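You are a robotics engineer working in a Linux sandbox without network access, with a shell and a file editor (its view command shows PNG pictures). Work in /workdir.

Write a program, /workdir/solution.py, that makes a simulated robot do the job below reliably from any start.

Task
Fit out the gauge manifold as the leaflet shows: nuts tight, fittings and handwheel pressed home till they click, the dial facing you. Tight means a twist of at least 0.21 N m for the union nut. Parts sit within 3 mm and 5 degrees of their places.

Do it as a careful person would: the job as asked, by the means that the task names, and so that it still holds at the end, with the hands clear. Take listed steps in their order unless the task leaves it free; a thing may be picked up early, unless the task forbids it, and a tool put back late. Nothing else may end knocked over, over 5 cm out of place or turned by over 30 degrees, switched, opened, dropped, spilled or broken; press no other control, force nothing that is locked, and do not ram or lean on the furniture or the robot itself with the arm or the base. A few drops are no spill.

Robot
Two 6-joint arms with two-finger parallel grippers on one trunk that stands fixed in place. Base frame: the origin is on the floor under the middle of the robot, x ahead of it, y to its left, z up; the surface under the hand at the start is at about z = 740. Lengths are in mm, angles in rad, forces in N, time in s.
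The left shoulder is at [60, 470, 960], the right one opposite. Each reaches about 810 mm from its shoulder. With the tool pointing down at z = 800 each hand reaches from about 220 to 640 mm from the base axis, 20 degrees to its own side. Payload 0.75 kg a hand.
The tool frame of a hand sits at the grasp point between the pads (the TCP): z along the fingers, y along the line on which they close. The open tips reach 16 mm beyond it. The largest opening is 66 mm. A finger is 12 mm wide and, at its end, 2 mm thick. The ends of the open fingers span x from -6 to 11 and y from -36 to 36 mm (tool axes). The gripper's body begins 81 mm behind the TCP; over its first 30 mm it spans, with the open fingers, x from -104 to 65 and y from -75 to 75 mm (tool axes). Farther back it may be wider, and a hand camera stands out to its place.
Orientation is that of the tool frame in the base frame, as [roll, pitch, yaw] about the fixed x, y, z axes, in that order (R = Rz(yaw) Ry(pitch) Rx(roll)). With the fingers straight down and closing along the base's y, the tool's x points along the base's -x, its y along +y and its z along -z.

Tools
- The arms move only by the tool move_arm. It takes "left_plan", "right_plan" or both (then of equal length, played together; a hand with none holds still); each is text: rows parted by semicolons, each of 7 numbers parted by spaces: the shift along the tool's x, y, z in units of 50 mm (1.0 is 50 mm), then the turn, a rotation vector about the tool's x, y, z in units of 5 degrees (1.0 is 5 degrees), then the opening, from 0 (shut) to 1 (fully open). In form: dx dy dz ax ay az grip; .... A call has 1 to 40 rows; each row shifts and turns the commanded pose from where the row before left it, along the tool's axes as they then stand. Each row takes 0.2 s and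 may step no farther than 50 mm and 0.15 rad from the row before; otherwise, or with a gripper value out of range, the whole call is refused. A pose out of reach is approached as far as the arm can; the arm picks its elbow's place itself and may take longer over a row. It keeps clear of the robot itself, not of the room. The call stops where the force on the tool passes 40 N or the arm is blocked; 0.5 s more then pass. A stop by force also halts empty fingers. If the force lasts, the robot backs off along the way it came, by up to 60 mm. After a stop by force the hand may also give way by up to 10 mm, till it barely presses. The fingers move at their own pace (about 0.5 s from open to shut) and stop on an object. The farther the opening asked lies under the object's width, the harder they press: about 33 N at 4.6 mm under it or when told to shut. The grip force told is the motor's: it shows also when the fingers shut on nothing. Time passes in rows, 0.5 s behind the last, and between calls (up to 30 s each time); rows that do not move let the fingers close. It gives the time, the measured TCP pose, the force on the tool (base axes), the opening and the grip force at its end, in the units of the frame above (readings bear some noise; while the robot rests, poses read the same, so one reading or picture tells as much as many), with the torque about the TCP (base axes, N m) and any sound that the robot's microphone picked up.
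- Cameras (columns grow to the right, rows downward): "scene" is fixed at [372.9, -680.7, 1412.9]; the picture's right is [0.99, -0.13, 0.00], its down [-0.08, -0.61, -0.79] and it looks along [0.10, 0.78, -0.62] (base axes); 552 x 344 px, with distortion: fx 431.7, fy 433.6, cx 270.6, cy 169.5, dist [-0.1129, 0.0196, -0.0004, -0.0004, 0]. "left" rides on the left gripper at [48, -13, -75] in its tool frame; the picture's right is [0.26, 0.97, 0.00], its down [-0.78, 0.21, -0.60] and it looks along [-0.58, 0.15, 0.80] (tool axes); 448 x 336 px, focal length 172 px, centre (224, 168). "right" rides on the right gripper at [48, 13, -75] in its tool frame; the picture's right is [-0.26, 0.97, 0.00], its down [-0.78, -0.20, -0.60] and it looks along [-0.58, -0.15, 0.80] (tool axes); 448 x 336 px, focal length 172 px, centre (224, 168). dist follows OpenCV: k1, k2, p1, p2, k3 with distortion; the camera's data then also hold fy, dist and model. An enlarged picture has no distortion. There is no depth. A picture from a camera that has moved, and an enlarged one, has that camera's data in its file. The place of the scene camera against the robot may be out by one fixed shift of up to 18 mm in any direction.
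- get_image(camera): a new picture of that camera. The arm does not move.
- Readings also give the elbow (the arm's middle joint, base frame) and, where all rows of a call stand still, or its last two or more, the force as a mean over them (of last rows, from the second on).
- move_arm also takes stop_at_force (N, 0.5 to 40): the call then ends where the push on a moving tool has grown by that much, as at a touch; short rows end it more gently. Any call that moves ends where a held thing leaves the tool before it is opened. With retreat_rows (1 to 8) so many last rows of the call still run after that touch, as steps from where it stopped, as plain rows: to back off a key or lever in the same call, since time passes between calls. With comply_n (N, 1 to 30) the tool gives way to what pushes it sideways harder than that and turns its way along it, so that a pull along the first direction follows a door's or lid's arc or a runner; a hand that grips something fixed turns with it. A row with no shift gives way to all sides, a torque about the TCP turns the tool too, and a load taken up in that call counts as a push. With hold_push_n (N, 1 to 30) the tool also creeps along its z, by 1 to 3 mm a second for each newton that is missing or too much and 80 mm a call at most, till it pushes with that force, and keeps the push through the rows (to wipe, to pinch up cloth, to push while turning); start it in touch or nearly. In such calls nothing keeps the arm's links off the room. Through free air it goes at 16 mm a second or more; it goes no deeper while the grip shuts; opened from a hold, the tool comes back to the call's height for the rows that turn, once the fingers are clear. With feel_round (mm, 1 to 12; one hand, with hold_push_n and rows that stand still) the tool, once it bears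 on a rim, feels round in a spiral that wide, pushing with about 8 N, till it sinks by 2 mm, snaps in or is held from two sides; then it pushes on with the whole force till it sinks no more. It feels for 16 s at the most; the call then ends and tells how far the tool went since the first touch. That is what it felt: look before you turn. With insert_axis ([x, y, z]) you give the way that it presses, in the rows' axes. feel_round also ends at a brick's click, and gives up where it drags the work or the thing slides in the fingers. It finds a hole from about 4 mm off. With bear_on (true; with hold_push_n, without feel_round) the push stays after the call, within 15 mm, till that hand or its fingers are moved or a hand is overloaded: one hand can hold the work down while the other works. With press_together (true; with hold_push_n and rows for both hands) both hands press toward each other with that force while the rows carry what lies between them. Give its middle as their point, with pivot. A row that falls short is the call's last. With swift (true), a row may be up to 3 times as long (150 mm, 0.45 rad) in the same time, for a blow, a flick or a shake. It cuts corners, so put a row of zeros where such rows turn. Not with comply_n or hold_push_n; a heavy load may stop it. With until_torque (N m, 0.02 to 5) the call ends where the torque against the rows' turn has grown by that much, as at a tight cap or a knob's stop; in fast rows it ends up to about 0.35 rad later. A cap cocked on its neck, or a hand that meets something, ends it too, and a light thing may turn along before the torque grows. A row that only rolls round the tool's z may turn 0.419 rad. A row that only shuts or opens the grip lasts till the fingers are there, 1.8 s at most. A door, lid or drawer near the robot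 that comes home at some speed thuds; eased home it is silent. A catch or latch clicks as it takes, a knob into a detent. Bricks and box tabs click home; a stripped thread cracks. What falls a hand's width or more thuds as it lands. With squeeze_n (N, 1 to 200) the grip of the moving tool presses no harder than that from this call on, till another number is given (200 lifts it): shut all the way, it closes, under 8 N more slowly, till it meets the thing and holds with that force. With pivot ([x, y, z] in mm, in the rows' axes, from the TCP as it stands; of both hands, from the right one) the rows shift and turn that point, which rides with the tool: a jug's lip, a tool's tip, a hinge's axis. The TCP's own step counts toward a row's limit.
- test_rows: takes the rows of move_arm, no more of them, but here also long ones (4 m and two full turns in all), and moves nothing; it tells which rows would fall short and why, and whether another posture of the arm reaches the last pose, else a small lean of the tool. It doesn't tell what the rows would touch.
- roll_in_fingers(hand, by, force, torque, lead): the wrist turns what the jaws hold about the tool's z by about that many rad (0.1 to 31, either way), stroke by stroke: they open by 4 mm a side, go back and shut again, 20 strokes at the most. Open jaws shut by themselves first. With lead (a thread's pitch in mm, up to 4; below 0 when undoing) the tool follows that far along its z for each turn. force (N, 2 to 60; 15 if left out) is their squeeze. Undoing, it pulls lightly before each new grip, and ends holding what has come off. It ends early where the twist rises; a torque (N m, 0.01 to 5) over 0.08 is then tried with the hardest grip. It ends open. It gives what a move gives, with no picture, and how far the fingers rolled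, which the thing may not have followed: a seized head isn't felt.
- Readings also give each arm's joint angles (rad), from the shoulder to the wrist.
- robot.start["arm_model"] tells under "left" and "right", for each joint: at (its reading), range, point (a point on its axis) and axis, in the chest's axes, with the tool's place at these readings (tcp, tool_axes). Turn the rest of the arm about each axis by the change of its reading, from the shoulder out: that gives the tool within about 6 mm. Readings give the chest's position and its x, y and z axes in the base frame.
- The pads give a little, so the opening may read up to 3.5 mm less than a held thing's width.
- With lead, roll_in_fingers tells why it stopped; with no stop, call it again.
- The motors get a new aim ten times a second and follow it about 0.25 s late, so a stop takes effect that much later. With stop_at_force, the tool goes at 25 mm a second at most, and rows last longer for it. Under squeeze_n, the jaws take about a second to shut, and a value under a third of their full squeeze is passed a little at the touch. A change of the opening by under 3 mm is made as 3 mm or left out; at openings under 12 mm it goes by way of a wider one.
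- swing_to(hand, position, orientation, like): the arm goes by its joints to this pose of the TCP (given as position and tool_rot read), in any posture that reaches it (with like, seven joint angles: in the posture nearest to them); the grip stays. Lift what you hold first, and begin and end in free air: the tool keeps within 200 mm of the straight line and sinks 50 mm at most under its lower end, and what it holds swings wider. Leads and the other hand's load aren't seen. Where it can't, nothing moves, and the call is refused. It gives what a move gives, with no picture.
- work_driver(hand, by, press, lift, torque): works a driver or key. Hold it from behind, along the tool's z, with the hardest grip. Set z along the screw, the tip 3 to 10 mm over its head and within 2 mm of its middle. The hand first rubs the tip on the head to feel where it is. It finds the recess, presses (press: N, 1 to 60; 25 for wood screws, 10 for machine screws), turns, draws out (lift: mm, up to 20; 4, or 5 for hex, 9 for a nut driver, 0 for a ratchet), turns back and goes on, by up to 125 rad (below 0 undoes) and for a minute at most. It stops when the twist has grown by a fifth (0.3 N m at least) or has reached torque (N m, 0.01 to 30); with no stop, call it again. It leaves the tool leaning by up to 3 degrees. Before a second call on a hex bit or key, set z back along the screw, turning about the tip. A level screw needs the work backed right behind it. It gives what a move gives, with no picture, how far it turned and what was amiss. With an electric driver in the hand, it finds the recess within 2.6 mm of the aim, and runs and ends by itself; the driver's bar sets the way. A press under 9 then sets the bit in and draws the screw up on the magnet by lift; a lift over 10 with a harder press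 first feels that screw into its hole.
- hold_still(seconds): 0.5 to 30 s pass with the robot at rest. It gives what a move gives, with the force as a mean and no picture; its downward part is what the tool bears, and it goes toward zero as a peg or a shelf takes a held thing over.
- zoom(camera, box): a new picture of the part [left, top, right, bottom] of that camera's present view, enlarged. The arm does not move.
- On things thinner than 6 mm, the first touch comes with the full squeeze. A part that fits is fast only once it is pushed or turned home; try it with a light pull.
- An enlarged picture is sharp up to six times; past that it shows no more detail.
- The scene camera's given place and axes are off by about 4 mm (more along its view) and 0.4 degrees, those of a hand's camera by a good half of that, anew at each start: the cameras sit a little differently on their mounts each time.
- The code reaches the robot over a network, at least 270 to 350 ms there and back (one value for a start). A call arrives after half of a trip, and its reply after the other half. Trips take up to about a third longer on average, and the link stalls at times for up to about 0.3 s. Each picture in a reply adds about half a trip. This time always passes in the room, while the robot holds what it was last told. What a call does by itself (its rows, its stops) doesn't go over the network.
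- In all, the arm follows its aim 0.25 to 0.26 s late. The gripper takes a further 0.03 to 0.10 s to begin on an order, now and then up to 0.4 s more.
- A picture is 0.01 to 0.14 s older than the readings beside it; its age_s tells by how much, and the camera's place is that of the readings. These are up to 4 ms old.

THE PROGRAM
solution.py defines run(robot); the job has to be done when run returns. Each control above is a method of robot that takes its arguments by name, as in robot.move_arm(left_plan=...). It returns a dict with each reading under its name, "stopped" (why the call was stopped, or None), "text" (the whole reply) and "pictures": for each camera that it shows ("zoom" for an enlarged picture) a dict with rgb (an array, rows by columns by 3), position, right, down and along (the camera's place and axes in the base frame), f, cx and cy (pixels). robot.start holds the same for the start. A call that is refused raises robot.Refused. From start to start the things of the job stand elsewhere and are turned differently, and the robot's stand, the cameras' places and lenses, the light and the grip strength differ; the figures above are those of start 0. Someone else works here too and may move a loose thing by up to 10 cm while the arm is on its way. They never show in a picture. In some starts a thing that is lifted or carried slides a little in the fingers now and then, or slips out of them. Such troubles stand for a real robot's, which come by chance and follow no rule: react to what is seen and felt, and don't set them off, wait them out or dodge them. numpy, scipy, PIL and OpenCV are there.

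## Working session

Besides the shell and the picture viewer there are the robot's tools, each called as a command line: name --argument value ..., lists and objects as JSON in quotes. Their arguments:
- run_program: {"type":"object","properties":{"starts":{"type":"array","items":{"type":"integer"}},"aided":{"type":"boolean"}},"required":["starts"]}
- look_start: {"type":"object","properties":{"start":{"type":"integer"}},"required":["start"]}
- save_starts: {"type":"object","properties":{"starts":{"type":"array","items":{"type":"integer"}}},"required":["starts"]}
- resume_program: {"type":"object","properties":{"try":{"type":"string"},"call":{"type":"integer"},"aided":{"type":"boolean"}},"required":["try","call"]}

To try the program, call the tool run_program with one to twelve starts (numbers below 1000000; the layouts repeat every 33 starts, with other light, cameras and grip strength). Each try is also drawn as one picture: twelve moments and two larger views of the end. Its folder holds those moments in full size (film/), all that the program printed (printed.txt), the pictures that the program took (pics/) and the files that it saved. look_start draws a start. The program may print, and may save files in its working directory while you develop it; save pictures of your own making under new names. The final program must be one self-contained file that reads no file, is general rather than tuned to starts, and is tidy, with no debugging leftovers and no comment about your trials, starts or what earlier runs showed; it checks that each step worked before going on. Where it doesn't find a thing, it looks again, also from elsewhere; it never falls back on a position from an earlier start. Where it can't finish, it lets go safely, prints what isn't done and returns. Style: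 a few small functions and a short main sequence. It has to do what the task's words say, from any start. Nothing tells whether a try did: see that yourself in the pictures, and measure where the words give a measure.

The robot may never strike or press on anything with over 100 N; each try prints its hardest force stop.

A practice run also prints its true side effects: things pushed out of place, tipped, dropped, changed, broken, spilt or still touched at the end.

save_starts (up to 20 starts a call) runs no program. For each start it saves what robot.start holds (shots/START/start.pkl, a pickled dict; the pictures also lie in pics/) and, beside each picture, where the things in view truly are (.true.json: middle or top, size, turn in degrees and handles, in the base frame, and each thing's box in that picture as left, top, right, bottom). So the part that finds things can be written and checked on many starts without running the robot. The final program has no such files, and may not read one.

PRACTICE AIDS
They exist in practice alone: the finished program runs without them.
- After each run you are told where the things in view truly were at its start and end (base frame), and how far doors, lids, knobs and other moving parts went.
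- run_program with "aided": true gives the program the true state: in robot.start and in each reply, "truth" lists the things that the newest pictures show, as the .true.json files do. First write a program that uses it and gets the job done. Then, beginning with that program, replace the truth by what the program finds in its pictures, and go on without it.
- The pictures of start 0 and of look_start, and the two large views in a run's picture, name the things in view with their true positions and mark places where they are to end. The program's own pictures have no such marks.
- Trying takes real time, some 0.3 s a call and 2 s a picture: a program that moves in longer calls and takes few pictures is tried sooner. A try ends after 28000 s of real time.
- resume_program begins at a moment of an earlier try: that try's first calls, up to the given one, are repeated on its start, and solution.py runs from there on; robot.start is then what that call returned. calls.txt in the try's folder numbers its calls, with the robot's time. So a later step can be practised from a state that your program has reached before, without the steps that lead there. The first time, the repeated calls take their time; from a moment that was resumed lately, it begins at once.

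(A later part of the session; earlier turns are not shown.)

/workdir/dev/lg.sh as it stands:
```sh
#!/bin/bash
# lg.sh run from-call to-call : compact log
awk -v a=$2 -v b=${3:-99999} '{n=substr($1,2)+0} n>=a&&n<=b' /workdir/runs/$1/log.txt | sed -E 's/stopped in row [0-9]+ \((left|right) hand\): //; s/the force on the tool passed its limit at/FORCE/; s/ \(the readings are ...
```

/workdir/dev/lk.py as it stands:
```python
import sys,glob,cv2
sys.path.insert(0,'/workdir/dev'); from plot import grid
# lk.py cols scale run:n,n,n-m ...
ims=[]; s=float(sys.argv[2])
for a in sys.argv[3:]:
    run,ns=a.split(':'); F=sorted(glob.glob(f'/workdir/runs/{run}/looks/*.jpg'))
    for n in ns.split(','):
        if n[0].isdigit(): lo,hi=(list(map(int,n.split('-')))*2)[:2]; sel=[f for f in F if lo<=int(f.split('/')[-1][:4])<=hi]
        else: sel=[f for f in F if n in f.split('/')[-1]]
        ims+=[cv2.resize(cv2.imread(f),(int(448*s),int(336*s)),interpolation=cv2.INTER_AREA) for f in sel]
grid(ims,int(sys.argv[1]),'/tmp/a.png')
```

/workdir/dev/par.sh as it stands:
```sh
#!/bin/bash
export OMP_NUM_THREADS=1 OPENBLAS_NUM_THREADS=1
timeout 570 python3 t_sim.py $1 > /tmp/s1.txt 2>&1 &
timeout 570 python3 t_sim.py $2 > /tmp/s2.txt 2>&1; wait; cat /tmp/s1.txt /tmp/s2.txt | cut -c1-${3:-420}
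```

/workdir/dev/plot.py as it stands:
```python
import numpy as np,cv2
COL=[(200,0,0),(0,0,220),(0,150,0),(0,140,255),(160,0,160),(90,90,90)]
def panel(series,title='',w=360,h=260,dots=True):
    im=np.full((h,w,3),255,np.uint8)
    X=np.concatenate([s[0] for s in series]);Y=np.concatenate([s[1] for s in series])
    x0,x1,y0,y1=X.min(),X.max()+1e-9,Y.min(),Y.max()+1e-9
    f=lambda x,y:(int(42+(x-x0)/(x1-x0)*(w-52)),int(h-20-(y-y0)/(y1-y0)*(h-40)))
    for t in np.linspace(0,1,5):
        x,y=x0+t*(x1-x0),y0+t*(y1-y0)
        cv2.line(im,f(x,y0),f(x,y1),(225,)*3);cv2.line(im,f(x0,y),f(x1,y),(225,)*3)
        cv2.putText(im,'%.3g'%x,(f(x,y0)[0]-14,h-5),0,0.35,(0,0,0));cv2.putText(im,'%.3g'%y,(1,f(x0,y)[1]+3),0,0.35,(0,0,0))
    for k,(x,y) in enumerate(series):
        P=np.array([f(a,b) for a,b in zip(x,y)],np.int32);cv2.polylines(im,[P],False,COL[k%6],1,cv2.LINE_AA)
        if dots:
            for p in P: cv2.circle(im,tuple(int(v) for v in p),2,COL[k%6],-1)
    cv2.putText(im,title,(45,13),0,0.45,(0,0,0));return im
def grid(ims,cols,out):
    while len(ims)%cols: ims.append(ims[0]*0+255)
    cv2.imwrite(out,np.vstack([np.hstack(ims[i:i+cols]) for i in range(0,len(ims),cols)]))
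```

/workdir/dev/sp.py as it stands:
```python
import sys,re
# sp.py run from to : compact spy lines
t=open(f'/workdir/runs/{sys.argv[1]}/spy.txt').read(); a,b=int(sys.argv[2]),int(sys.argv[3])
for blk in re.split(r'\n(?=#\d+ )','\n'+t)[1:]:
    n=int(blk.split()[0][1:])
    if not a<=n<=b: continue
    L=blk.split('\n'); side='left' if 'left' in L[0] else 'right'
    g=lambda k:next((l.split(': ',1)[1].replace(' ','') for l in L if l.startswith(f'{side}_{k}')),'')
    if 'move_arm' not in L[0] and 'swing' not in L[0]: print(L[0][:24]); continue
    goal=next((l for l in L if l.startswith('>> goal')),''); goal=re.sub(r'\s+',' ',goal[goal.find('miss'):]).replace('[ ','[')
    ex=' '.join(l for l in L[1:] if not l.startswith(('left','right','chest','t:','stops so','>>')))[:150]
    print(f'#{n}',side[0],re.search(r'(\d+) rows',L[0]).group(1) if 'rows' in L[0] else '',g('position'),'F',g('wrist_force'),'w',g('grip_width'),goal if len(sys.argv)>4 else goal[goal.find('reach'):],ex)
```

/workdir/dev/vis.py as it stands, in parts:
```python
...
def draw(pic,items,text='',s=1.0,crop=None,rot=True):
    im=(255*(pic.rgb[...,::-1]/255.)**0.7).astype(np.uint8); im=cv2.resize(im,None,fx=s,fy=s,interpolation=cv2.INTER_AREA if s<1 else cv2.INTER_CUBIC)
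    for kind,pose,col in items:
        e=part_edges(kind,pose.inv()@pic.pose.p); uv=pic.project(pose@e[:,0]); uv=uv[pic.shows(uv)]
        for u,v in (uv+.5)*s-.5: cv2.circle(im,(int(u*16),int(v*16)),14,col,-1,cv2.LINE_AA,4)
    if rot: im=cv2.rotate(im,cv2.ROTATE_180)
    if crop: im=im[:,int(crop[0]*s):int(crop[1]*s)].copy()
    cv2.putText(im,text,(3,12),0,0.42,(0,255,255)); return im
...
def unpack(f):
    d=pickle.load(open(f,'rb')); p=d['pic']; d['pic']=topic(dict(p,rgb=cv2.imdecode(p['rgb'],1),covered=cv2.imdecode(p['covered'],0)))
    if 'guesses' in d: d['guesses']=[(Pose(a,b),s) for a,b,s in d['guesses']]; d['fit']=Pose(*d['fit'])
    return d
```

```bash
cd /workdir/dev
./lg.sh 031_start1 0 >/dev/null; ./lg.sh 033_start1 100 140 | cut -c1-200; echo; ./lg.sh 033_start5 0 | awk '/STEP 12/,0' | cut -c1-220; wc -l /tmp/bg/a.txt; pgrep -f t_sim
```

```text
#102 hand ferrule n78 s0.87 moved(tool) [0.1,0.0,-0.1] [-0.1,0.4,-0.0] w 14.8
#122 push True 5.8@0/0.4 4.2@0/0.1 4.2@0/0.1 4.1@1/0.2 4.1@2/0.2 4.0@3/0.4 3.5@4/0.3 3.3@4/0.5 2.5@5/0.2 2.3@5/0.2 2.0@6/0.2 1.9@7/0.6 1.6@9/0.4 1.1@10/0.5 1.2@10/0.7 0.7@12/0.6 0.6@12/0.2
#126 look ferrule n82 s0.91 True at [0.5,54.4,51.3] moved [0.5,0.4,0.6] tilt 0.3 
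#126 carried True
#126 STEP 2 ferrule vent real 288s
#126 CARRY ferrule [33.3,-66.5,0.6] tilt 0 left cost 19 tool 0/0 reach 542/484 to [0.0,-12.0,50.7]
#129 look ferrule n16 s0.15 False at [36.1,-68.4,0.7] moved [2.8,-1.9,0.1] tilt 0.1 
#134 look ferrule n26 s0.22 False at [29.9,-67.4,0.6] moved [-3.4,-1.0,0.0] tilt 0.2 
#134 !! Upset the ferrule is not where it was
#134 recover 
#134 Traceback (most recent call last):
#134 END real 299s

#1005 STEP 12 handwheel None real 1327s
#1005 CARRY handwheel [-36.7,210.9,1.3] tilt 1 left cost 2 tool 1/0 reach 449/542 to [-150.0,-10.0,0.0]
#1010 look handwheel n135 s0.81 True at [-36.4,211.6,-0.8] moved [0.3,0.7,-2.1] tilt 0.5 
#1018 hand handwheel n97 s0.85 moved(tool) [-0.3,-0.2,0.0] [0.2,-0.9,0.2] w 30.4
#1021 hand handwheel n96 s0.83 moved(tool) [-0.1,-0.0,0.1] [0.1,-0.1,0.1] w 30.4
#1031 push True 1.1@0/0.5 0.6@0/0.5 0.6@0/0.5 0.4@1/0.8 0.6@2/0.5
#1035 look handwheel n137 s0.82 True at [-148.8,-11.4,0.0] moved [1.2,-1.4,0.0] tilt 0.3 
#1035 carried True
#1035 CARRY handwheel [-148.8,-11.4,0.0] tilt 0 right cost 0 tool 0/0 reach 525/521 to [0.0,-140.0,49.5]
#1041 look handwheel n0 s0.00 False at [-148.8,-11.4,0.0] moved [0.0,0.0,0.0] tilt 0.3 
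#1046 look handwheel n0 s0.00 False at [-148.8,-11.4,0.0] moved [0.0,0.0,0.0] tilt 0.3 
#1046 !! Upset the handwheel is not where it was
#1046 recover 
#1050 look handwheel n0 s0.00 False at [-148.8,-11.4,0.0] moved [0.0,0.0,0.0] tilt 0.3 
#1051 spot [-183.5,-70.7] handwheel n163 s0.92 [-183.0,-68.4,24.8] tilt 180 missing []
#1051 searched h-183,-68 missing []
#1051 !! Failed no arm can get at the handwheel
#1052 END real 1389s
140 /tmp/bg/a.txt
```

```bash
cd /workdir/dev; for s in 2 3 5 6 8 10 11 12 13 16 19; do echo "== $s: $(./lg.sh 033_start$s 0 | grep -E '!!|carried False|push False|settle|PRESS|False at' | awk '{ if ($2=="push") print $1,"pushF",$NF; else if ($2=="PRESS") print $1,"PRESS"; else if ($2=="look") print $1,"blind",$3,$5; else print }' | tr '\n' ';' | cut -c1-900)"; done
```

```text
== 2: #200 settle 10 [1.0,-0.2,-0.7];#229 !! Upset the nut has shifted;#333 !! Upset the held thing left the tool;#337 blind nut s0.33;#854 pushF -0.2@15/2.0;#858 PRESS;
== 3: #206 pushF 4.2@3/0.9;#682 pushF -0.6@15/1.3;#686 PRESS;#843 pushF 0.6@8/0.8;#847 PRESS;#910 settle 10 [-0.6,0.3,0.3];#938 pushF 0.2@15/0.7;#942 PRESS;
== 5: #378 settle 10 [1.1,-0.3,1.5];#713 settle 10 [0.7,0.9,1.3];#747 pushF 0.5@15/1.1;#751 PRESS;#821 settle 10 [0.6,-0.1,-0.9];#910 pushF 0.4@8/0.9;#914 PRESS;#1041 blind handwheel s0.00;#1046 blind handwheel s0.00;#1046 !! Upset the handwheel is not where it was;#1050 blind handwheel s0.00;#1051 !! Failed no arm can get at the handwheel;
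== 6: #117 pushF 4.2@3/0.7;#132 pushF 4.3@3/0.2;#147 pushF 4.4@3/0.9;#713 pushF 0.5@15/1.7;#717 PRESS;#782 settle 10 [1.1,0.3,0.1];#813 pushF 0.7@15/0.3;#817 PRESS;#890 pushF 0.6@8/1.2;#894 PRESS;#959 settle 10 [0.9,-0.0,-0.5];#989 pushF 0.7@15/1.7;#993 PRESS;
== 8: #69 pushF 5.5@3/2.2;#211 carried False;#572 blind nut s0.72;#699 !! Upset FORCE 40 N;#794 pushF 6.7@15/2.7;#798 PRESS;#871 pushF 0.5@15/3.8;#875 PRESS;#964 pushF -0.2@8/0.3;#968 PRESS;
== 10: #113 !! Upset the fingers did not close on the ferrule;#117 blind ferrule s0.00;#127 blind ferrule s0.00;#599 blind nut s0.00;#621 settle 10 [0.6,0.7,-2.1];#766 pushF 6.0@15/3.3;#770 PRESS;#919 pushF 1.7@8/0.5;#923 PRESS;
== 11: #704 pushF -1.1@15/3.8;#708 PRESS;#852 pushF 9.9@8/0.5;#856 PRESS;
== 12: #118 settle 10 [1.5,0.0,4.5];#782 pushF 1.3@15/4.3;#786 PRESS;#931 pushF 11.4@8/1.8;#935 PRESS;
== 13: #728 pushF 7.5@15/3.0;#732 PRESS;#814 pushF 0.2@15/2.5;#818 PRESS;#894 pushF 0.7@8/0.7;#898 PRESS;#991 pushF 0.2@15/1.0;#995 PRESS;
== 16: #170 pushF 4.1@3/0.5;#202 blind ferrule s0.71;#603 carried False;#608 !! Upset the nut has shifted;#834 pushF 0.4@15/3.9;#838 PRESS;#932 pushF 0.9@8/1.0;#936 PRESS;
== 19: #164 blind ferrule s0.64;#349 settle 10 [0.9,-0.6,-0.7];#573 carried False;#753 pushF -0.1@15/0.6;#757 PRESS;#878 pushF 26.8@8/2.0;
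```

```bash
grep -c " ok " /tmp/bg/a.txt; grep -E "FAIL|Trace|Error" /tmp/bg/a.txt | cut -c1-520; echo; grep " ok " /tmp/bg/a.txt | grep -E "!|LEAN|STAND|PITCH|ROLL|JUMP" | sed -E 's/\| [a-z]{3}\[[^|]*//g' | cut -c1-200
```

```text
98
106 FAIL [460   0] 8 18s fer[176, -82] r t52/52 r1.1/1.3 s572/526 | !no arm can get at the nut | [('ven', 110, -110), ('dia', 110, -40), ('hos', 110, 30), ('sen', 110, 100), ('nut', 222, -49), ('han', -55, 23)]
107 FAIL [460 -50] 3 44s !no arm can get at the ferrule | [('ven', 110, -110), ('dia', 110, -40), ('hos', 110, 30), ('sen', 110, 100), ('fer', 155, 70), ('nut', -86, 15), ('nut', -51, -20), ('nut', -164, -203), ('nut', 61, -262), ('han', -183, -145)]
114 FAIL [460 100] 3 5s !no arm can get at the ferrule | [('ven', 110, -110), ('dia', 110, -40), ('hos', 110, 30), ('sen', 110, 100), ('fer', 210, -55), ('nut', -166, 57), ('nut', -168, -227), ('nut', 66, 138), ('nut', -92, 1), ('han', -109, -257)]
128 FAIL [460   0] 3 5s !no arm can get at the ferrule | [('ven', 110, -110), ('dia', 110, -40), ('hos', 110, 30), ('sen', 110, 100), ('fer', 223, -28), ('nut', 61, -262), ('nut', -101, -252), ('nut', 170, 151), ('nut', -141, -105), ('han', 67, 153)]
132 FAIL [460 -50] 8 10s !no arm can get at the nut | [('ven', 110, -110), ('dia', 110, -40), ('hos', 110, 30), ('sen', 110, 100), ('nut', 185, 54), ('han', -108, 158)]
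139 FAIL [510  50] 5 22s !no arm can get at the ferrule | [('ven', 110, -110), ('dia', 110, -40), ('hos', 110, 30), ('sen', 110, 100), ('fer', 54, -59), ('nut', -48, -5), ('nut', 40, -145), ('nut', 75, 199), ('nut', 171, 46), ('han', -11, -261)]
155 FAIL [460 -50] 7 67s !no arm can get at the nut | [('ven', 110, -110), ('dia', 110, -40), ('hos', 110, 30), ('sen', 110, 100), ('nut', 37, 35), ('han', -107, 136)]
158 FAIL [510  50] 3 6s !no arm can get at the ferrule | [('ven', 110, -110), ('dia', 110, -40), ('hos', 110, 30), ('sen', 110, 100), ('fer', 146, -78), ('nut', -129, -113), ('nut', -83, 143), ('nut', -52, -75), ('nut', -37, 171), ('han', 50, 194)]
164 FAIL [460  50] 4 7s !no arm can get at the ferrule | [('ven', 110, -110), ('dia', 110, -40), ('hos', 110, 30), ('sen', 110, 100), ('fer', 203, -26), ('nut', -195, 219), ('nut', -66, 16), ('nut', -76, 89), ('nut', -94, -170), ('han', -65, -64)]
10001 FAIL [510  50] 3 6s !no arm can get at the ferrule | [('ven', 110, -110), ('dia', 110, -40), ('hos', 110, 30), ('sen', 110, 100), ('fer', 148, -87), ('nut', -94, -3), ('nut', 175, 124), ('nut', 49, 212), ('nut', -102, 165), ('han', -64, 218)]
10003 FAIL [ 460 -100] 12 7s nut[191, -78] r t24/24 r0.3/10.6 s574/539 | drop dial[-61.  82.] t90 | !no arm can get at the dial | [('sen', 110, 100), ('han', -156, -21), ('dia', -61, 82)]
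10004 FAIL [510  50] 14 8s drop ferrule[-37.   2.] t0 | drop dial[ 88. 182.] t90 | dia[88, 182] l t29/68 r0.8/16.5 s503/458 | drop sensor[56. 91.] t90 | !no arm can get at the sensor | [('han', -101, -186), ('sen', 56, 91)]
10006 FAIL [460 100] 5 10s drop ferrule[-40.  52.] t90 | fer[-40, 52] l t15/0 r0.3/4.5 s426/553>st | !no arm can get at the ferrule | [('ven', 110, -110), ('dia', 110, -40), ('hos', 110, 30), ('sen', 110, 100), ('fer', 214, -65), ('nut', -66, -28), ('nut', -53, 182), ('nut', -145, -250), ('nut', -124, 111), ('han', -102, -76)]
10007 FAIL [460 -50] 3 5s !no arm can get at the ferrule | [('ven', 110, -110), ('dia', 110, -40), ('hos', 110, 30), ('sen', 110, 100), ('fer', 178, 37), ('nut', -48, -241), ('nut', -151, -169), ('nut', -40, 38), ('nut', -131, -117), ('han', -69, 197)]
10010 FAIL [510   0] 15 10s drop ferrule[-43. 112.] t90 | fer[-43, 112] l t31/66 r0.2/1.2 s440/566 | drop handwheel[  51. -143.] t180 | !no arm can get at the handwheel | [('han', 51, -143)]
10011 FAIL [460   0] 11 22s sen[110, 100] l t42/48 r20.0/4.7 s493/547>st | drop nut[ 42. -70.] t90 | drop nut[ 39. -28.] t90 | !no arm can get at the nut | [('ven', 110, -110), ('dia', 110, -40), ('hos', 110, 30), ('sen', -150, 100), ('han', 70, 59), ('nut', 39, -28)]
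10013 FAIL [460   0] 8 8s drop nut[ 46. -34.] t180 | !no arm can get at the nut | [('ven', 110, -110), ('dia', 110, -40), ('hos', 110, 30), ('sen', 110, 100), ('han', 222, -20), ('nut', 46, -34)]
10014 FAIL [460  50] 8 18s drop nut[40. 28.] t90 | !no arm can get at the nut | [('ven', 110, -110), ('dia', 110, -40), ('hos', 110, 30), ('sen', 110, 100), ('han', 180, 134), ('nut', 40, 28)]
10016 FAIL [460   0] 5 9s drop ferrule[-28.  42.] t0 | drop ferrule[ 38. -83.] t90 | !no arm can get at the ferrule | [('ven', 110, -110), ('dia', 110, -40), ('hos', 110, 30), ('sen', 110, 100), ('nut', -105, -274), ('nut', -166, -227), ('nut', -139, -182), ('nut', -49, -8), ('han', -142, -56), ('fer', 38, -83)]
10018 FAIL [460   0] 4 6s drop ferrule[-33. 112.] t90 | !no arm can get at the ferrule | [('ven', 110, -110), ('dia', 110, -40), ('hos', 110, 30), ('sen', 110, 100), ('nut', -40, -199), ('nut', 169, 73), ('nut', -57, 191), ('nut', -115, 57), ('han', 222, 81), ('fer', -33, 112)]
10019 FAIL [510   0] 4 9s drop ferrule[30.  2.] t90 | !no arm can get at the ferrule | [('ven', 110, -110), ('dia', 110, -40), ('hos', 110, 30), ('sen', 110, 100), ('nut', 3, 211), ('nut', -96, 52), ('nut', -149, -73), ('nut', 63, -203), ('han', -107, -257), ('fer', 30, 2)]
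10020 FAIL [460 -50] 15 23s fer[49, 25] r t20/20 r0.7/1.2 s568/462 | drop handwheel[  44. -144.] t0 | drop handwheel[ -39. -140.] t60 | !no arm can get at the handwheel | [('han', -39, -140)]
10021 FAIL [460 -50] 14 53s drop nut[ 46. 118.] t90 | dia[110, -40] r t44/46 r20.0/1.3 s526/490>st | drop nut[39. 13.] t90 | hos[110, 30] r t44/46 r9.4/3.1 s535/531>st | drop nut[-49. -39.] t180 | !no arm can get at the nut | [('ven', 110, -110), ('dia', -150, 140), ('hos', -150, -60), ('sen', 110, 100), ('han', -133, 38), ('nut', 39, 13)]
10022 FAIL [460   0] 14 18s fer[43, -20] r t20/20 r0.8/1.3 s589/492 | sen[110, 100] l t66/24 r7.1/9.9 s528/505>st | drop handwheel[ -25. -194.] t180 | !no arm can get at the handwheel | [('han', -25, -194)]
10023 FAIL [460 -50] 5 8s fer[45, 18] r t14/14 r1.4/6.5 s591/499>st | drop ferrule[ 32. -14.] t90 | !no arm can get at the ferrule | [('ven', 110, -110), ('dia', 110, -40), ('hos', 110, 30), ('sen', 110, 100), ('nut', -134, 134), ('nut', -75, 222), ('nut', -135, -143), ('nut', -186, 124), ('han', -52, 42), ('fer', 32, -14)]
10029 FAIL [460 -50] 5 29s drop ferrule[29.  3.] t0 | ven[110, -110] r t38/47 r20.0/5.6 s469/508>st | !no arm can get at the ferrule | [('ven', -150, -100), ('dia', 110, -40), ('hos', 110, 30), ('sen', 110, 100), ('nut', -164, -214), ('nut', -106, 217), ('nut', -149, 129), ('nut', -91, -187), ('han', -115, -8), ('fer', 29, 3)]
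10030 FAIL [460  50] 4 7s drop ferrule[-76. -71.] t90 | !no arm can get at the ferrule | [('ven', 110, -110), ('dia', 110, -40), ('hos', 110, 30), ('sen', 110, 100), ('fer', 188, -79), ('nut', -68, 17), ('nut', -123, 144), ('nut', -183, 89), ('nut', -158, -43), ('han', -72, 89)]
10032 FAIL [460   0] 4 15s drop ferrule[ 29. -17.] t0 | !no arm can get at the ferrule | [('ven', 110, -110), ('dia', 110, -40), ('hos', 110, 30), ('sen', 110, 100), ('nut', -94, -147), ('nut', -133, 77), ('nut', -8, -264), ('nut', 191, -101), ('han', 97, -238), ('fer', 29, -17)]
10033 FAIL [460 -50] 7 6s !no arm can get at the nut | [('ven', 110, -110), ('dia', 110, -40), ('hos', 110, 30), ('sen', 110, 100), ('nut', 192, 60), ('han', -161, 82)]
10035 FAIL [460   0] 11 13s drop ferrule[-28. -75.] t0 | drop nut[ 39. 123.] t180 | drop nut[73. 30.] t0 | ven[110, -110] r t38/47 r20.0/5.6 s496/467>st | drop vent[-178.   -9.] t85 | !no arm can get at the nut | [('dia', 110, -40), ('hos', 110, 30), ('sen', 110, 100), ('han', -56, 157), ('nut', 39, 123), ('ven', -178, -9)]
10036 FAIL [460  50] 8 9s drop nut[60. 12.] t90 | nut[60, 12] r t36/54 r0.7/8.0 s584/531 | !no arm can get at the nut | [('ven', 110, -110), ('dia', 110, -40), ('hos', 110, 30), ('sen', 110, 100), ('nut', 225, -40), ('han', -199, 22)]
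10038 FAIL [460   0] 5 9s drop ferrule[32. 45.] t90 | !no arm can get at the ferrule | [('ven', 110, -110), ('dia', 110, -40), ('hos', 110, 30), ('sen', 110, 100), ('nut', -75, 91), ('nut', -80, -195), ('nut', 72, 190), ('nut', 27, 207), ('han', 163, 132), ('fer', 32, 45)]
10040 FAIL [460  50] 3 4s !no arm can get at the ferrule | [('ven', 110, -110), ('dia', 110, -40), ('hos', 110, 30), ('sen', 110, 100), ('fer', 197, -34), ('nut', -43, -19), ('nut', 57, 168), ('nut', 67, 214), ('nut', -32, 212), ('han', -82, 44)]
10042 FAIL [510   0] 4 8s drop ferrule[ 34. -23.] t90 | !no arm can get at the ferrule | [('ven', 110, -110), ('dia', 110, -40), ('hos', 110, 30), ('sen', 110, 100), ('nut', -39, 10), ('nut', -91, -22), ('nut', -94, 95), ('nut', -119, -134), ('han', -95, -229), ('fer', 34, -23)]
10050 FAIL [510   0] 8 52s !no arm can get at the nut | [('ven', 110, -110), ('dia', 110, -40), ('hos', 110, 30), ('sen', 110, 100), ('nut', 41, -29), ('han', -97, 15)]
10052 FAIL [ 460 -100] 5 9s drop ferrule[-31. -77.] t90 | !no arm can get at the ferrule | [('ven', 110, -110), ('dia', 110, -40), ('hos', 110, 30), ('sen', 110, 100), ('nut', -193, 122), ('nut', -148, -78), ('nut', 50, -81), ('nut', 174, 58), ('han', -53, 169), ('fer', -31, -77)]
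10053 FAIL [460   0] 5 27s drop ferrule[32. -5.] t0 | fer[46, 6] l t34/34 r1.1/1.6 s582/508 | !no arm can get at the ferrule | [('ven', 110, -110), ('dia', 110, -40), ('hos', 110, 30), ('sen', 110, 100), ('nut', 85, -258), ('nut', -98, 167), ('nut', 144, 131), ('nut', -132, -60), ('han', -100, -145), ('fer', 32, -5)]
10055 FAIL [460 100] 5 7s drop ferrule[-30.  53.] t90 | !no arm can get at the ferrule | [('ven', 110, -110), ('dia', 110, -40), ('hos', 110, 30), ('sen', 110, 100), ('nut', -152, 58), ('nut', -195, 151), ('nut', -50, 13), ('nut', -140, -125), ('han', -19, -270), ('fer', -30, 53)]
10056 FAIL [460   0] 4 10s drop ferrule[ 30. 111.] t90 | !no arm can get at the ferrule | [('ven', 110, -110), ('dia', 110, -40), ('hos', 110, 30), ('sen', 110, 100), ('nut', -88, 26), ('nut', -68, -69), ('nut', -127, -220), ('nut', 47, -39), ('han', 61, -214), ('fer', 30, 111)]
10057 FAIL [410 100] 11 7s drop dial[49. 98.] t90 | !no arm can get at the dial | [('sen', 110, 100), ('han', -42, 175), ('dia', 49, 98)]
10058 FAIL [ 460 -100] 10 8s drop hose[ 32. -59.] t90 | !no arm can get at the hose | [('ven', 110, -110), ('dia', 110, -40), ('sen', 110, 100), ('han', 219, 64), ('hos', 32, -59)]
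10059 FAIL [460 -50] 10 53s ven[110, -110] r t38/47 r20.0/5.6 s469/467>st | drop nut[-80.  83.] t90 | nut[40, 46] r t24/24 r1.4/12.0 s587/490 | drop nut[ 36. -66.] t180 | !no arm can get at the nut | [('ven', -150, 50), ('dia', 110, -40), ('hos', 110, 30), ('sen', 110, 100), ('han', -198, 137), ('nut', 36, -66)]
```

```bash
cd /workdir/dev; python3 lk.py 4 0.75 033_start5:1035,1041,1051 033_start10:105-127 033_start2:337,338; ./lg.sh 033_start10 104 132 | cut -c1-180; ./lg.sh 033_start2 326 345 | cut -c1-180; ./lg.sh 033_start8 195 235 | cut -c1-200;  ./lg.sh 033_start16 590 612 | cut -c1-200;  ./lg.sh 033_start19 560 590 | cut -c1-200
```

```text
#106 look ferrule n84 s0.93 True at [0.1,120.2,51.2] moved [0.1,0.2,0.5] tilt 0.6 
#106 carried True
#106 STEP 1 ferrule sensor real 307s
#106 CARRY ferrule [-116.1,27.4,0.9] tilt 0 left cost 25 tool 8/8 reach 498/552 to [0.0,54.0,50.7]
#109 look ferrule n108 s0.92 True at [-117.0,26.3,1.4] moved [-0.9,-1.1,0.5] tilt 0.1 
#113 !! Upset the fingers did not close on the ferrule
#113 recover 
#117 look ferrule n0 s0.00 False at [-117.0,26.3,1.4] moved [0.0,0.0,0.0] tilt 0.1 
#118 spot [-28.2,129.1] ferrule n37 s0.33 [-33.8,107.3,7.2] tilt 86 missing ['ferrule']
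#119 spot [-27.3,141.5] ferrule n34 s0.43 [-24.5,138.7,6.1] tilt 83 missing ['ferrule']
#120 spot [-27.9,67.9] handwheel n41 s0.35 [-23.1,63.7,-0.2] tilt 0 missing ['ferrule']
#121 spot [-27.2,108.4] ferrule n21 s0.45 [-29.2,92.0,7.1] tilt 90 missing ['ferrule']
#122 spot [-27.5,-47.4] nut n30 s0.45 [-13.5,-59.1,0.6] tilt 0 missing ['ferrule']
#127 look ferrule n0 s0.00 False at [-117.0,26.3,1.4] moved [0.0,0.0,0.0] tilt 0.1 
#128 spot [-53.4,5.9] ferrule n100 s0.85 [-53.5,4.2,0.3] tilt 0 missing []
#128 searched v110,-110 d110,-40 h110,30 s110,100 n-132,172 n43,-13 n-106,-56 f-92,-175 n-127,-129 f37,130 h-161,-215 f-53,4 missing []
#128 CARRY ferrule [-53.5,4.2,0.3] tilt 0 left cost 27 tool 12/12 reach 538/538 to [0.0,54.0,50.7]
#332 hand nut n117 s0.89 moved(tool) [0.6,-0.1,-0.1] [0.2,0.3,-0.0] w 31.0
#333 !! Upset the held thing left the tool
#333 recover 
#337 look nut n16 s0.33 False at [23.5,182.6,94.5] moved [-0.4,0.3,-1.8] tilt 2.1 
#338 spot [-214.8,108.3] nut n86 s0.75 [-230.4,118.3,14.2] tilt 90 missing ['nut']
#339 spot [66.1,187.6] nut n183 s0.92 [65.7,194.1,-0.7] tilt 0 missing []
#339 searched v110,-110 d110,-40 h110,30 s110,100 n39,-49 h-143,120 n210,-48 f-228,107 n66,194 missing []
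#339 CARRY nut [65.7,194.1,-0.7] tilt 0 left cost 25 tool 20/20 reach 501/552 to [0.0,54.0,51.7]
#344 look nut n153 s0.85 True at [66.3,194.1,0.6] moved [0.5,0.0,1.3] tilt 0.4 
#207 push True 6.1@0/0.7 4.3@0/0.6 4.2@0/0.7 3.9@1/1.1 3.9@2/0.9 3.8@3/0.9 3.6@4/1.3 3.1@5/1.1 3.0@5/1.2 2.7@6/1.0 0.8@7/1.0 0.6@7/0.9 0.7@8/0.9
#211 look ferrule n75 s0.83 True at [0.6,-77.9,51.2] moved [0.6,0.1,0.5] tilt 5.2 
#211 carried False
#211 CARRY ferrule [0.6,-77.9,51.2] tilt 5 right cost 61 tool 27/22 reach 542/559 to [0.0,-78.0,50.7]
#214 look ferrule n78 s0.87 True at [1.0,-77.5,51.8] moved [0.3,0.4,0.6] tilt 5.8 
#229 push True 1.6@0/1.8 1.0@0/0.6 0.9@0/0.3 0.7@1/0.4 0.7@2/0.2 0.7@3/0.4 0.8@4/0.6 0.8@5/0.5 0.6@6/0.6 0.9@7/0.6 0.9@8/0.5
#233 look ferrule n76 s0.84 True at [-0.4,-77.6,51.3] moved [-0.4,0.4,0.6] tilt 3.9 
#233 carried True
#233 STEP 4 nut dial real 384s
#233 CARRY nut [-199.6,208.0,1.1] tilt 0 left cost 2 tool 0/0 reach 330/545 to [0.0,120.0,51.7]
#599 push True 0.3@0/0.4 -1.9@0/0.6 -1.4@0/1.3 -1.3@1/1.2 -1.3@2/1.1
#603 look sensor n192 s0.93 True at [-120.4,-108.5,13.8] moved [5.6,3.1,-1.2] tilt 89.7 
#603 carried False
#603 CARRY nut [183.8,45.5,0.9] tilt 0 left cost 48 tool 40/40 reach 554/473 to [0.0,-78.0,51.7]
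#608 look nut n128 s0.84 True at [180.0,40.8,0.9] moved [-3.8,-4.7,0.0] tilt 0.2 
#608 !! Upset the nut has shifted
#608 recover 
#610 CARRY nut [180.0,40.8,0.9] tilt 0 left cost 55 tool 40/40 reach 554/477 to [0.0,-78.0,51.7]
#569 push True 0.6@0/0.6 1.2@0/0.7 -1.9@1/1.0 -1.6@1/0.1 -1.8@2/0.4
#573 look dial n107 s0.72 True at [-177.6,-162.3,10.5] moved [-3.6,-0.7,-0.5] tilt 90.4 yaw -98.0
#573 carried False
#573 CARRY nut [174.1,-78.0,0.6] tilt 0 left cost 52 tool 36/36 reach 577/455 to [0.0,-78.0,51.7]
#578 look nut n126 s0.85 True at [171.4,-80.6,1.1] moved [-2.7,-2.7,0.6] tilt 0.3 
#587 hand nut n109 s0.84 moved(tool) [0.1,0.0,-0.3] [0.1,0.3,-0.1] w 31.2
#590 hand nut n108 s0.86 moved(tool) [0.3,0.0,-0.3] [-0.0,0.2,0.0] w 31.0
```

View /tmp/a.png

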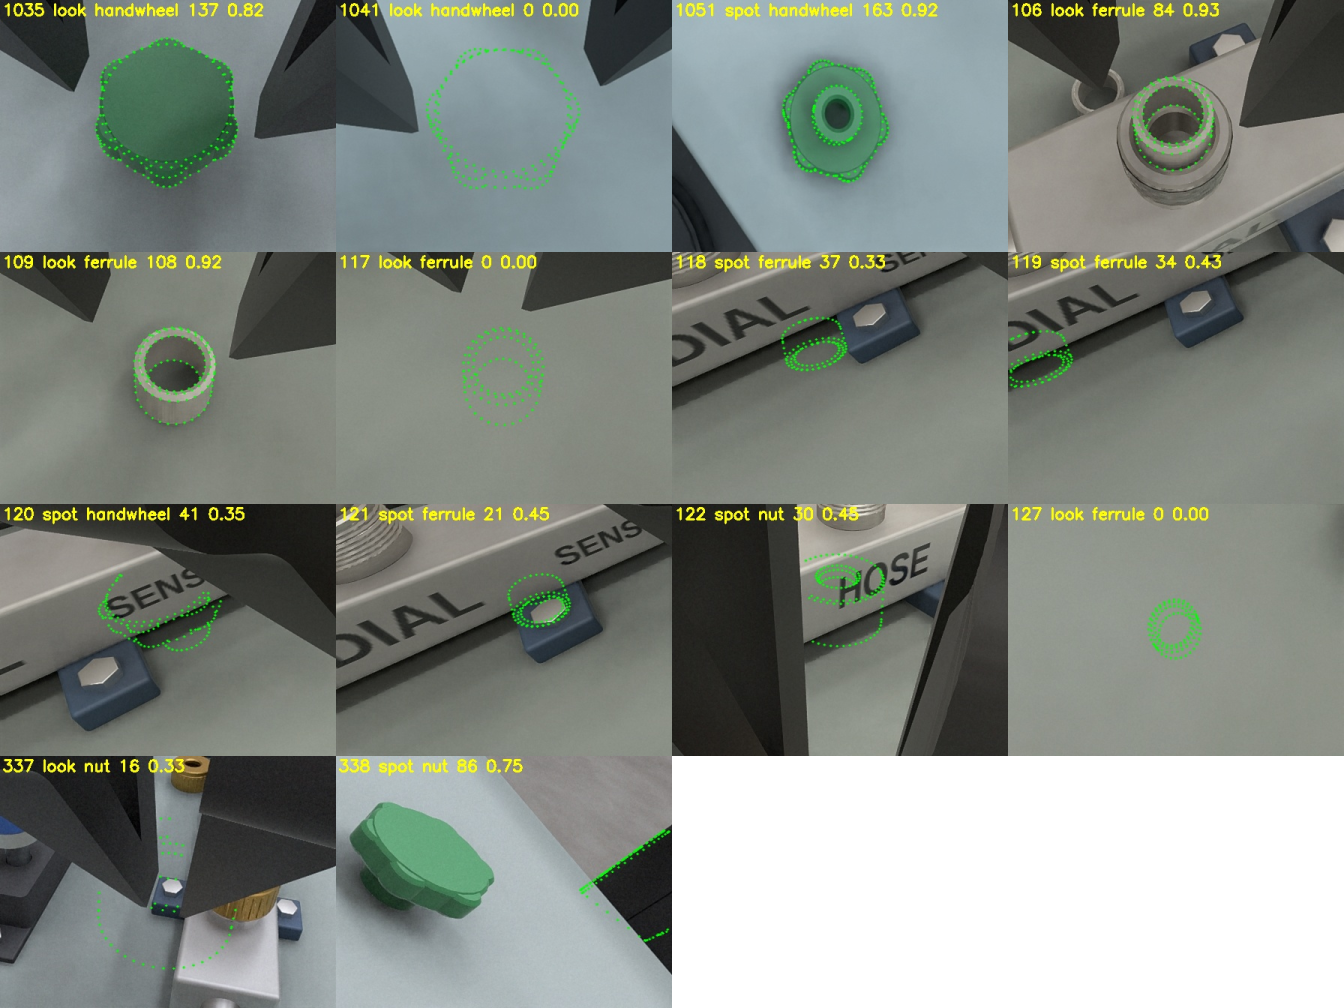

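```bash
cd /workdir/dev; python3 sp.py 033_start5 1030 1042 | cut -c1-170; grep -h -E "heard" /workdir/runs/033_start*/spy.txt | sort | uniq -c | sort -rn | head; python3 - <<'E'
from vis import *
import glob
ims=[]
for f in sorted(glob.glob('/workdir/runs/033_start5/looks/10[345]*wide.pkl')):
    d=unpack(f); ims.append(draw(d['pic'],[],f.split('/')[-1],0.9))
grid(ims,3,'/tmp/a.png')
E
```

```text
#1030 l 2 [309.1,-16.5,767.0] F [-7.8,15.6,5.0] w 30.4 reach 546 
#1031 l 2 [310.2,-17.7,767.9] F [0.4,1.0,1.2] w 30.4 reach 546 
#1032 l 2 [310.1,-17.6,767.9] F [-5.8,10.1,0.1] w 41.4  
#1033 l 4 [309.6,-17.1,786.3] F [-0.3,1.5,-7.1] w 41.4 reach 548 
#1034 get_image {'camera
#1035 zoom {'camera': 'l
#1036 l 32 [264.2,393.6,987.0] F [0.6,0.4,6.6] w 41.4 reach 308 
#1037 r 27 [309.4,-5.0,792.2] F [-7.6,-15.0,2.2] w 57.5 reach 528 
#1038 r 2 [309.9,-2.5,792.4] F [-3.6,-8.6,0.8] w 40.6  
#1039 r 3 [310.6,-2.4,786.4] F [3.3,4.7,4.3] w 40.6 reach 526 
#1040 get_image {'camera
#1041 zoom {'camera': 'r
#1042 r 9 [287.1,-31.2,917.3] F [8.8,15.2,-0.5] w 40.6 reach 512 
     54 heard: snap
      1 >> push True 7.2@0/0.5 1.0@0/0.7 1.1@0/0.1 1.0@1/0.4 1.0@2/0.7 1.0@3/0.7 1.1@4/0.4 1.1@5/0.5 1.0@6/0.4 0.9@7/0.2 1.0@9/0.4 1.1@10/0.2 0.8@12/0.2 0.3@15/0.3!heard: snap
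      1 >> push True 31.4@0/1.0 30.4@1/0.3 29.2@1/0.4 26.8@1/1.2 26.5@1/0.7 24.3@2/0.4 22.0@2/0.9 16.4@2/1.5 11.9@2/1.0 10.7@2/0.9 10.5@2/1.2 10.5@3/0.9 10.4@4/1.4 10.4@5/1.4 0.9@6/4.3 0.8@6/2.4 0.5@7/1.9 0.6@9/1.5 0.6@10/1.9 0.3@12/2.2 -0.6@15/2.8!heard: snap
      1 >> push True 30.6@0/2.1 29.1@1/0.4 27.9@1/0.3 26.9@1/0.5 25.4@1/0.3 23.7@1/0.1 20.0@1/0.3 17.5@1/1.3 14.2@1/0.2 9.7@1/0.3 4.4@1/1.0 1.1@1/1.5 0.8@1/0.2 1.1@2/1.0 1.0@3/0.6 0.5@4/0.6 0.5@4/0.6 0.7@5/0.9 0.6@6/0.7 0.4@7/0.6 0.4@9/0.5 0.4@10/0.6 -0.2@12/1.8 0.0@12/2.1 -0.0@15/2.1 -0.8@15/2.0!heard: snap
      1 >> push True 30.2@0/1.1 27.7@1/1.1 27.2@1/0.7 26.0@1/0.4 24.7@1/0.2 23.2@1/0.3 22.2@1/0.9 20.9@1/0.8 19.7@1/0.7 18.9@1/0.7 17.9@1/0.9 17.0@1/0.8 16.4@1/0.6 15.3@1/0.7 12.6@1/0.6 11.0@1/0.6 9.0@1/0.6 5.5@1/0.4 3.7@1/0.8 1.0@1/0.4 0.8@1/0.6 0.9@2/0.7 0.8@3/0.7 0.7@4/0.6 0.6@5/0.5 0.6@6/1.2 0.2@7/1.1!heard: snap
      1 >> push True 3.5@0/0.4 1.5@0/0.1 1.2@0/0.3 1.1@1/0.7 1.1@2/0.7 1.0@3/0.7 0.8@4/0.3 0.8@5/0.3 0.8@6/0.2 0.9@7/0.4 0.7@9/0.7 0.3@10/1.4 0.5@10/1.5 0.4@12/1.5 -0.3@15/1.9!heard: snap
      1 >> push True 3.2@0/0.5 1.5@0/0.5 1.5@0/0.2 0.8@1/1.0 0.7@1/1.3 0.7@2/1.0 0.7@3/0.9 0.6@4/0.9 0.6@5/0.1 0.6@6/0.2 0.5@7/0.7 0.5@9/0.4 0.4@10/0.2 0.3@12/0.2!heard: snap
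      1 >> push True 29.8@0/1.4 29.5@0/1.1 28.0@1/0.7 26.5@1/0.3 25.6@1/0.1 23.8@1/0.3 21.5@1/0.4 19.5@1/1.0 15.8@1/0.2 10.5@1/0.6 5.3@1/0.8 0.7@1/0.2 0.8@1/0.1 0.7@2/0.5 0.7@3/0.9 0.7@4/0.7 0.5@5/0.7 0.4@6/0.7 0.3@7/0.7 0.5@9/0.9 0.4@10/0.6 -0.5@12/1.3!heard: snap
      1 >> push True 29.8@0/0.3 28.5@1/1.3 26.9@1/0.9 24.1@1/0.7 21.5@1/0.1 18.9@1/0.5 16.4@1/0.8 12.2@1/0.7 10.5@1/0.1 10.5@1/0.2 7.5@2/0.3 5.6@2/0.5 4.1@2/0.3 1.8@2/0.5 0.7@2/0.0 0.9@2/0.2 0.9@3/0.6 0.8@4/0.9 0.8@5/0.8 0.5@6/0.9 0.6@7/1.1 0.4@9/1.5 0.3@10/1.4 0.3@12/1.0 -0.9@15/1.3!heard: snap
      1 >> push True 29.7@0/1.1 29.6@0/0.1 28.2@1/0.3 26.7@1/0.7 26.3@1/0.8 24.2@2/0.5 22.8@2/0.1 21.3@2/0.3 17.7@2/0.8 15.3@2/0.7 10.6@2/3.0 10.6@2/0.7 7.5@3/0.8 5.0@3/1.1 1.1@3/1.0 0.5@3/1.2 0.6@3/0.9 0.6@4/1.5 0.5@5/0.7 0.9@6/0.6 0.5@7/0.9 0.5@7/0.5 0.5@9/0.5 0.4@10/1.3 0.2@12/1.8 -1.0@15/2.6!heard: snap
```

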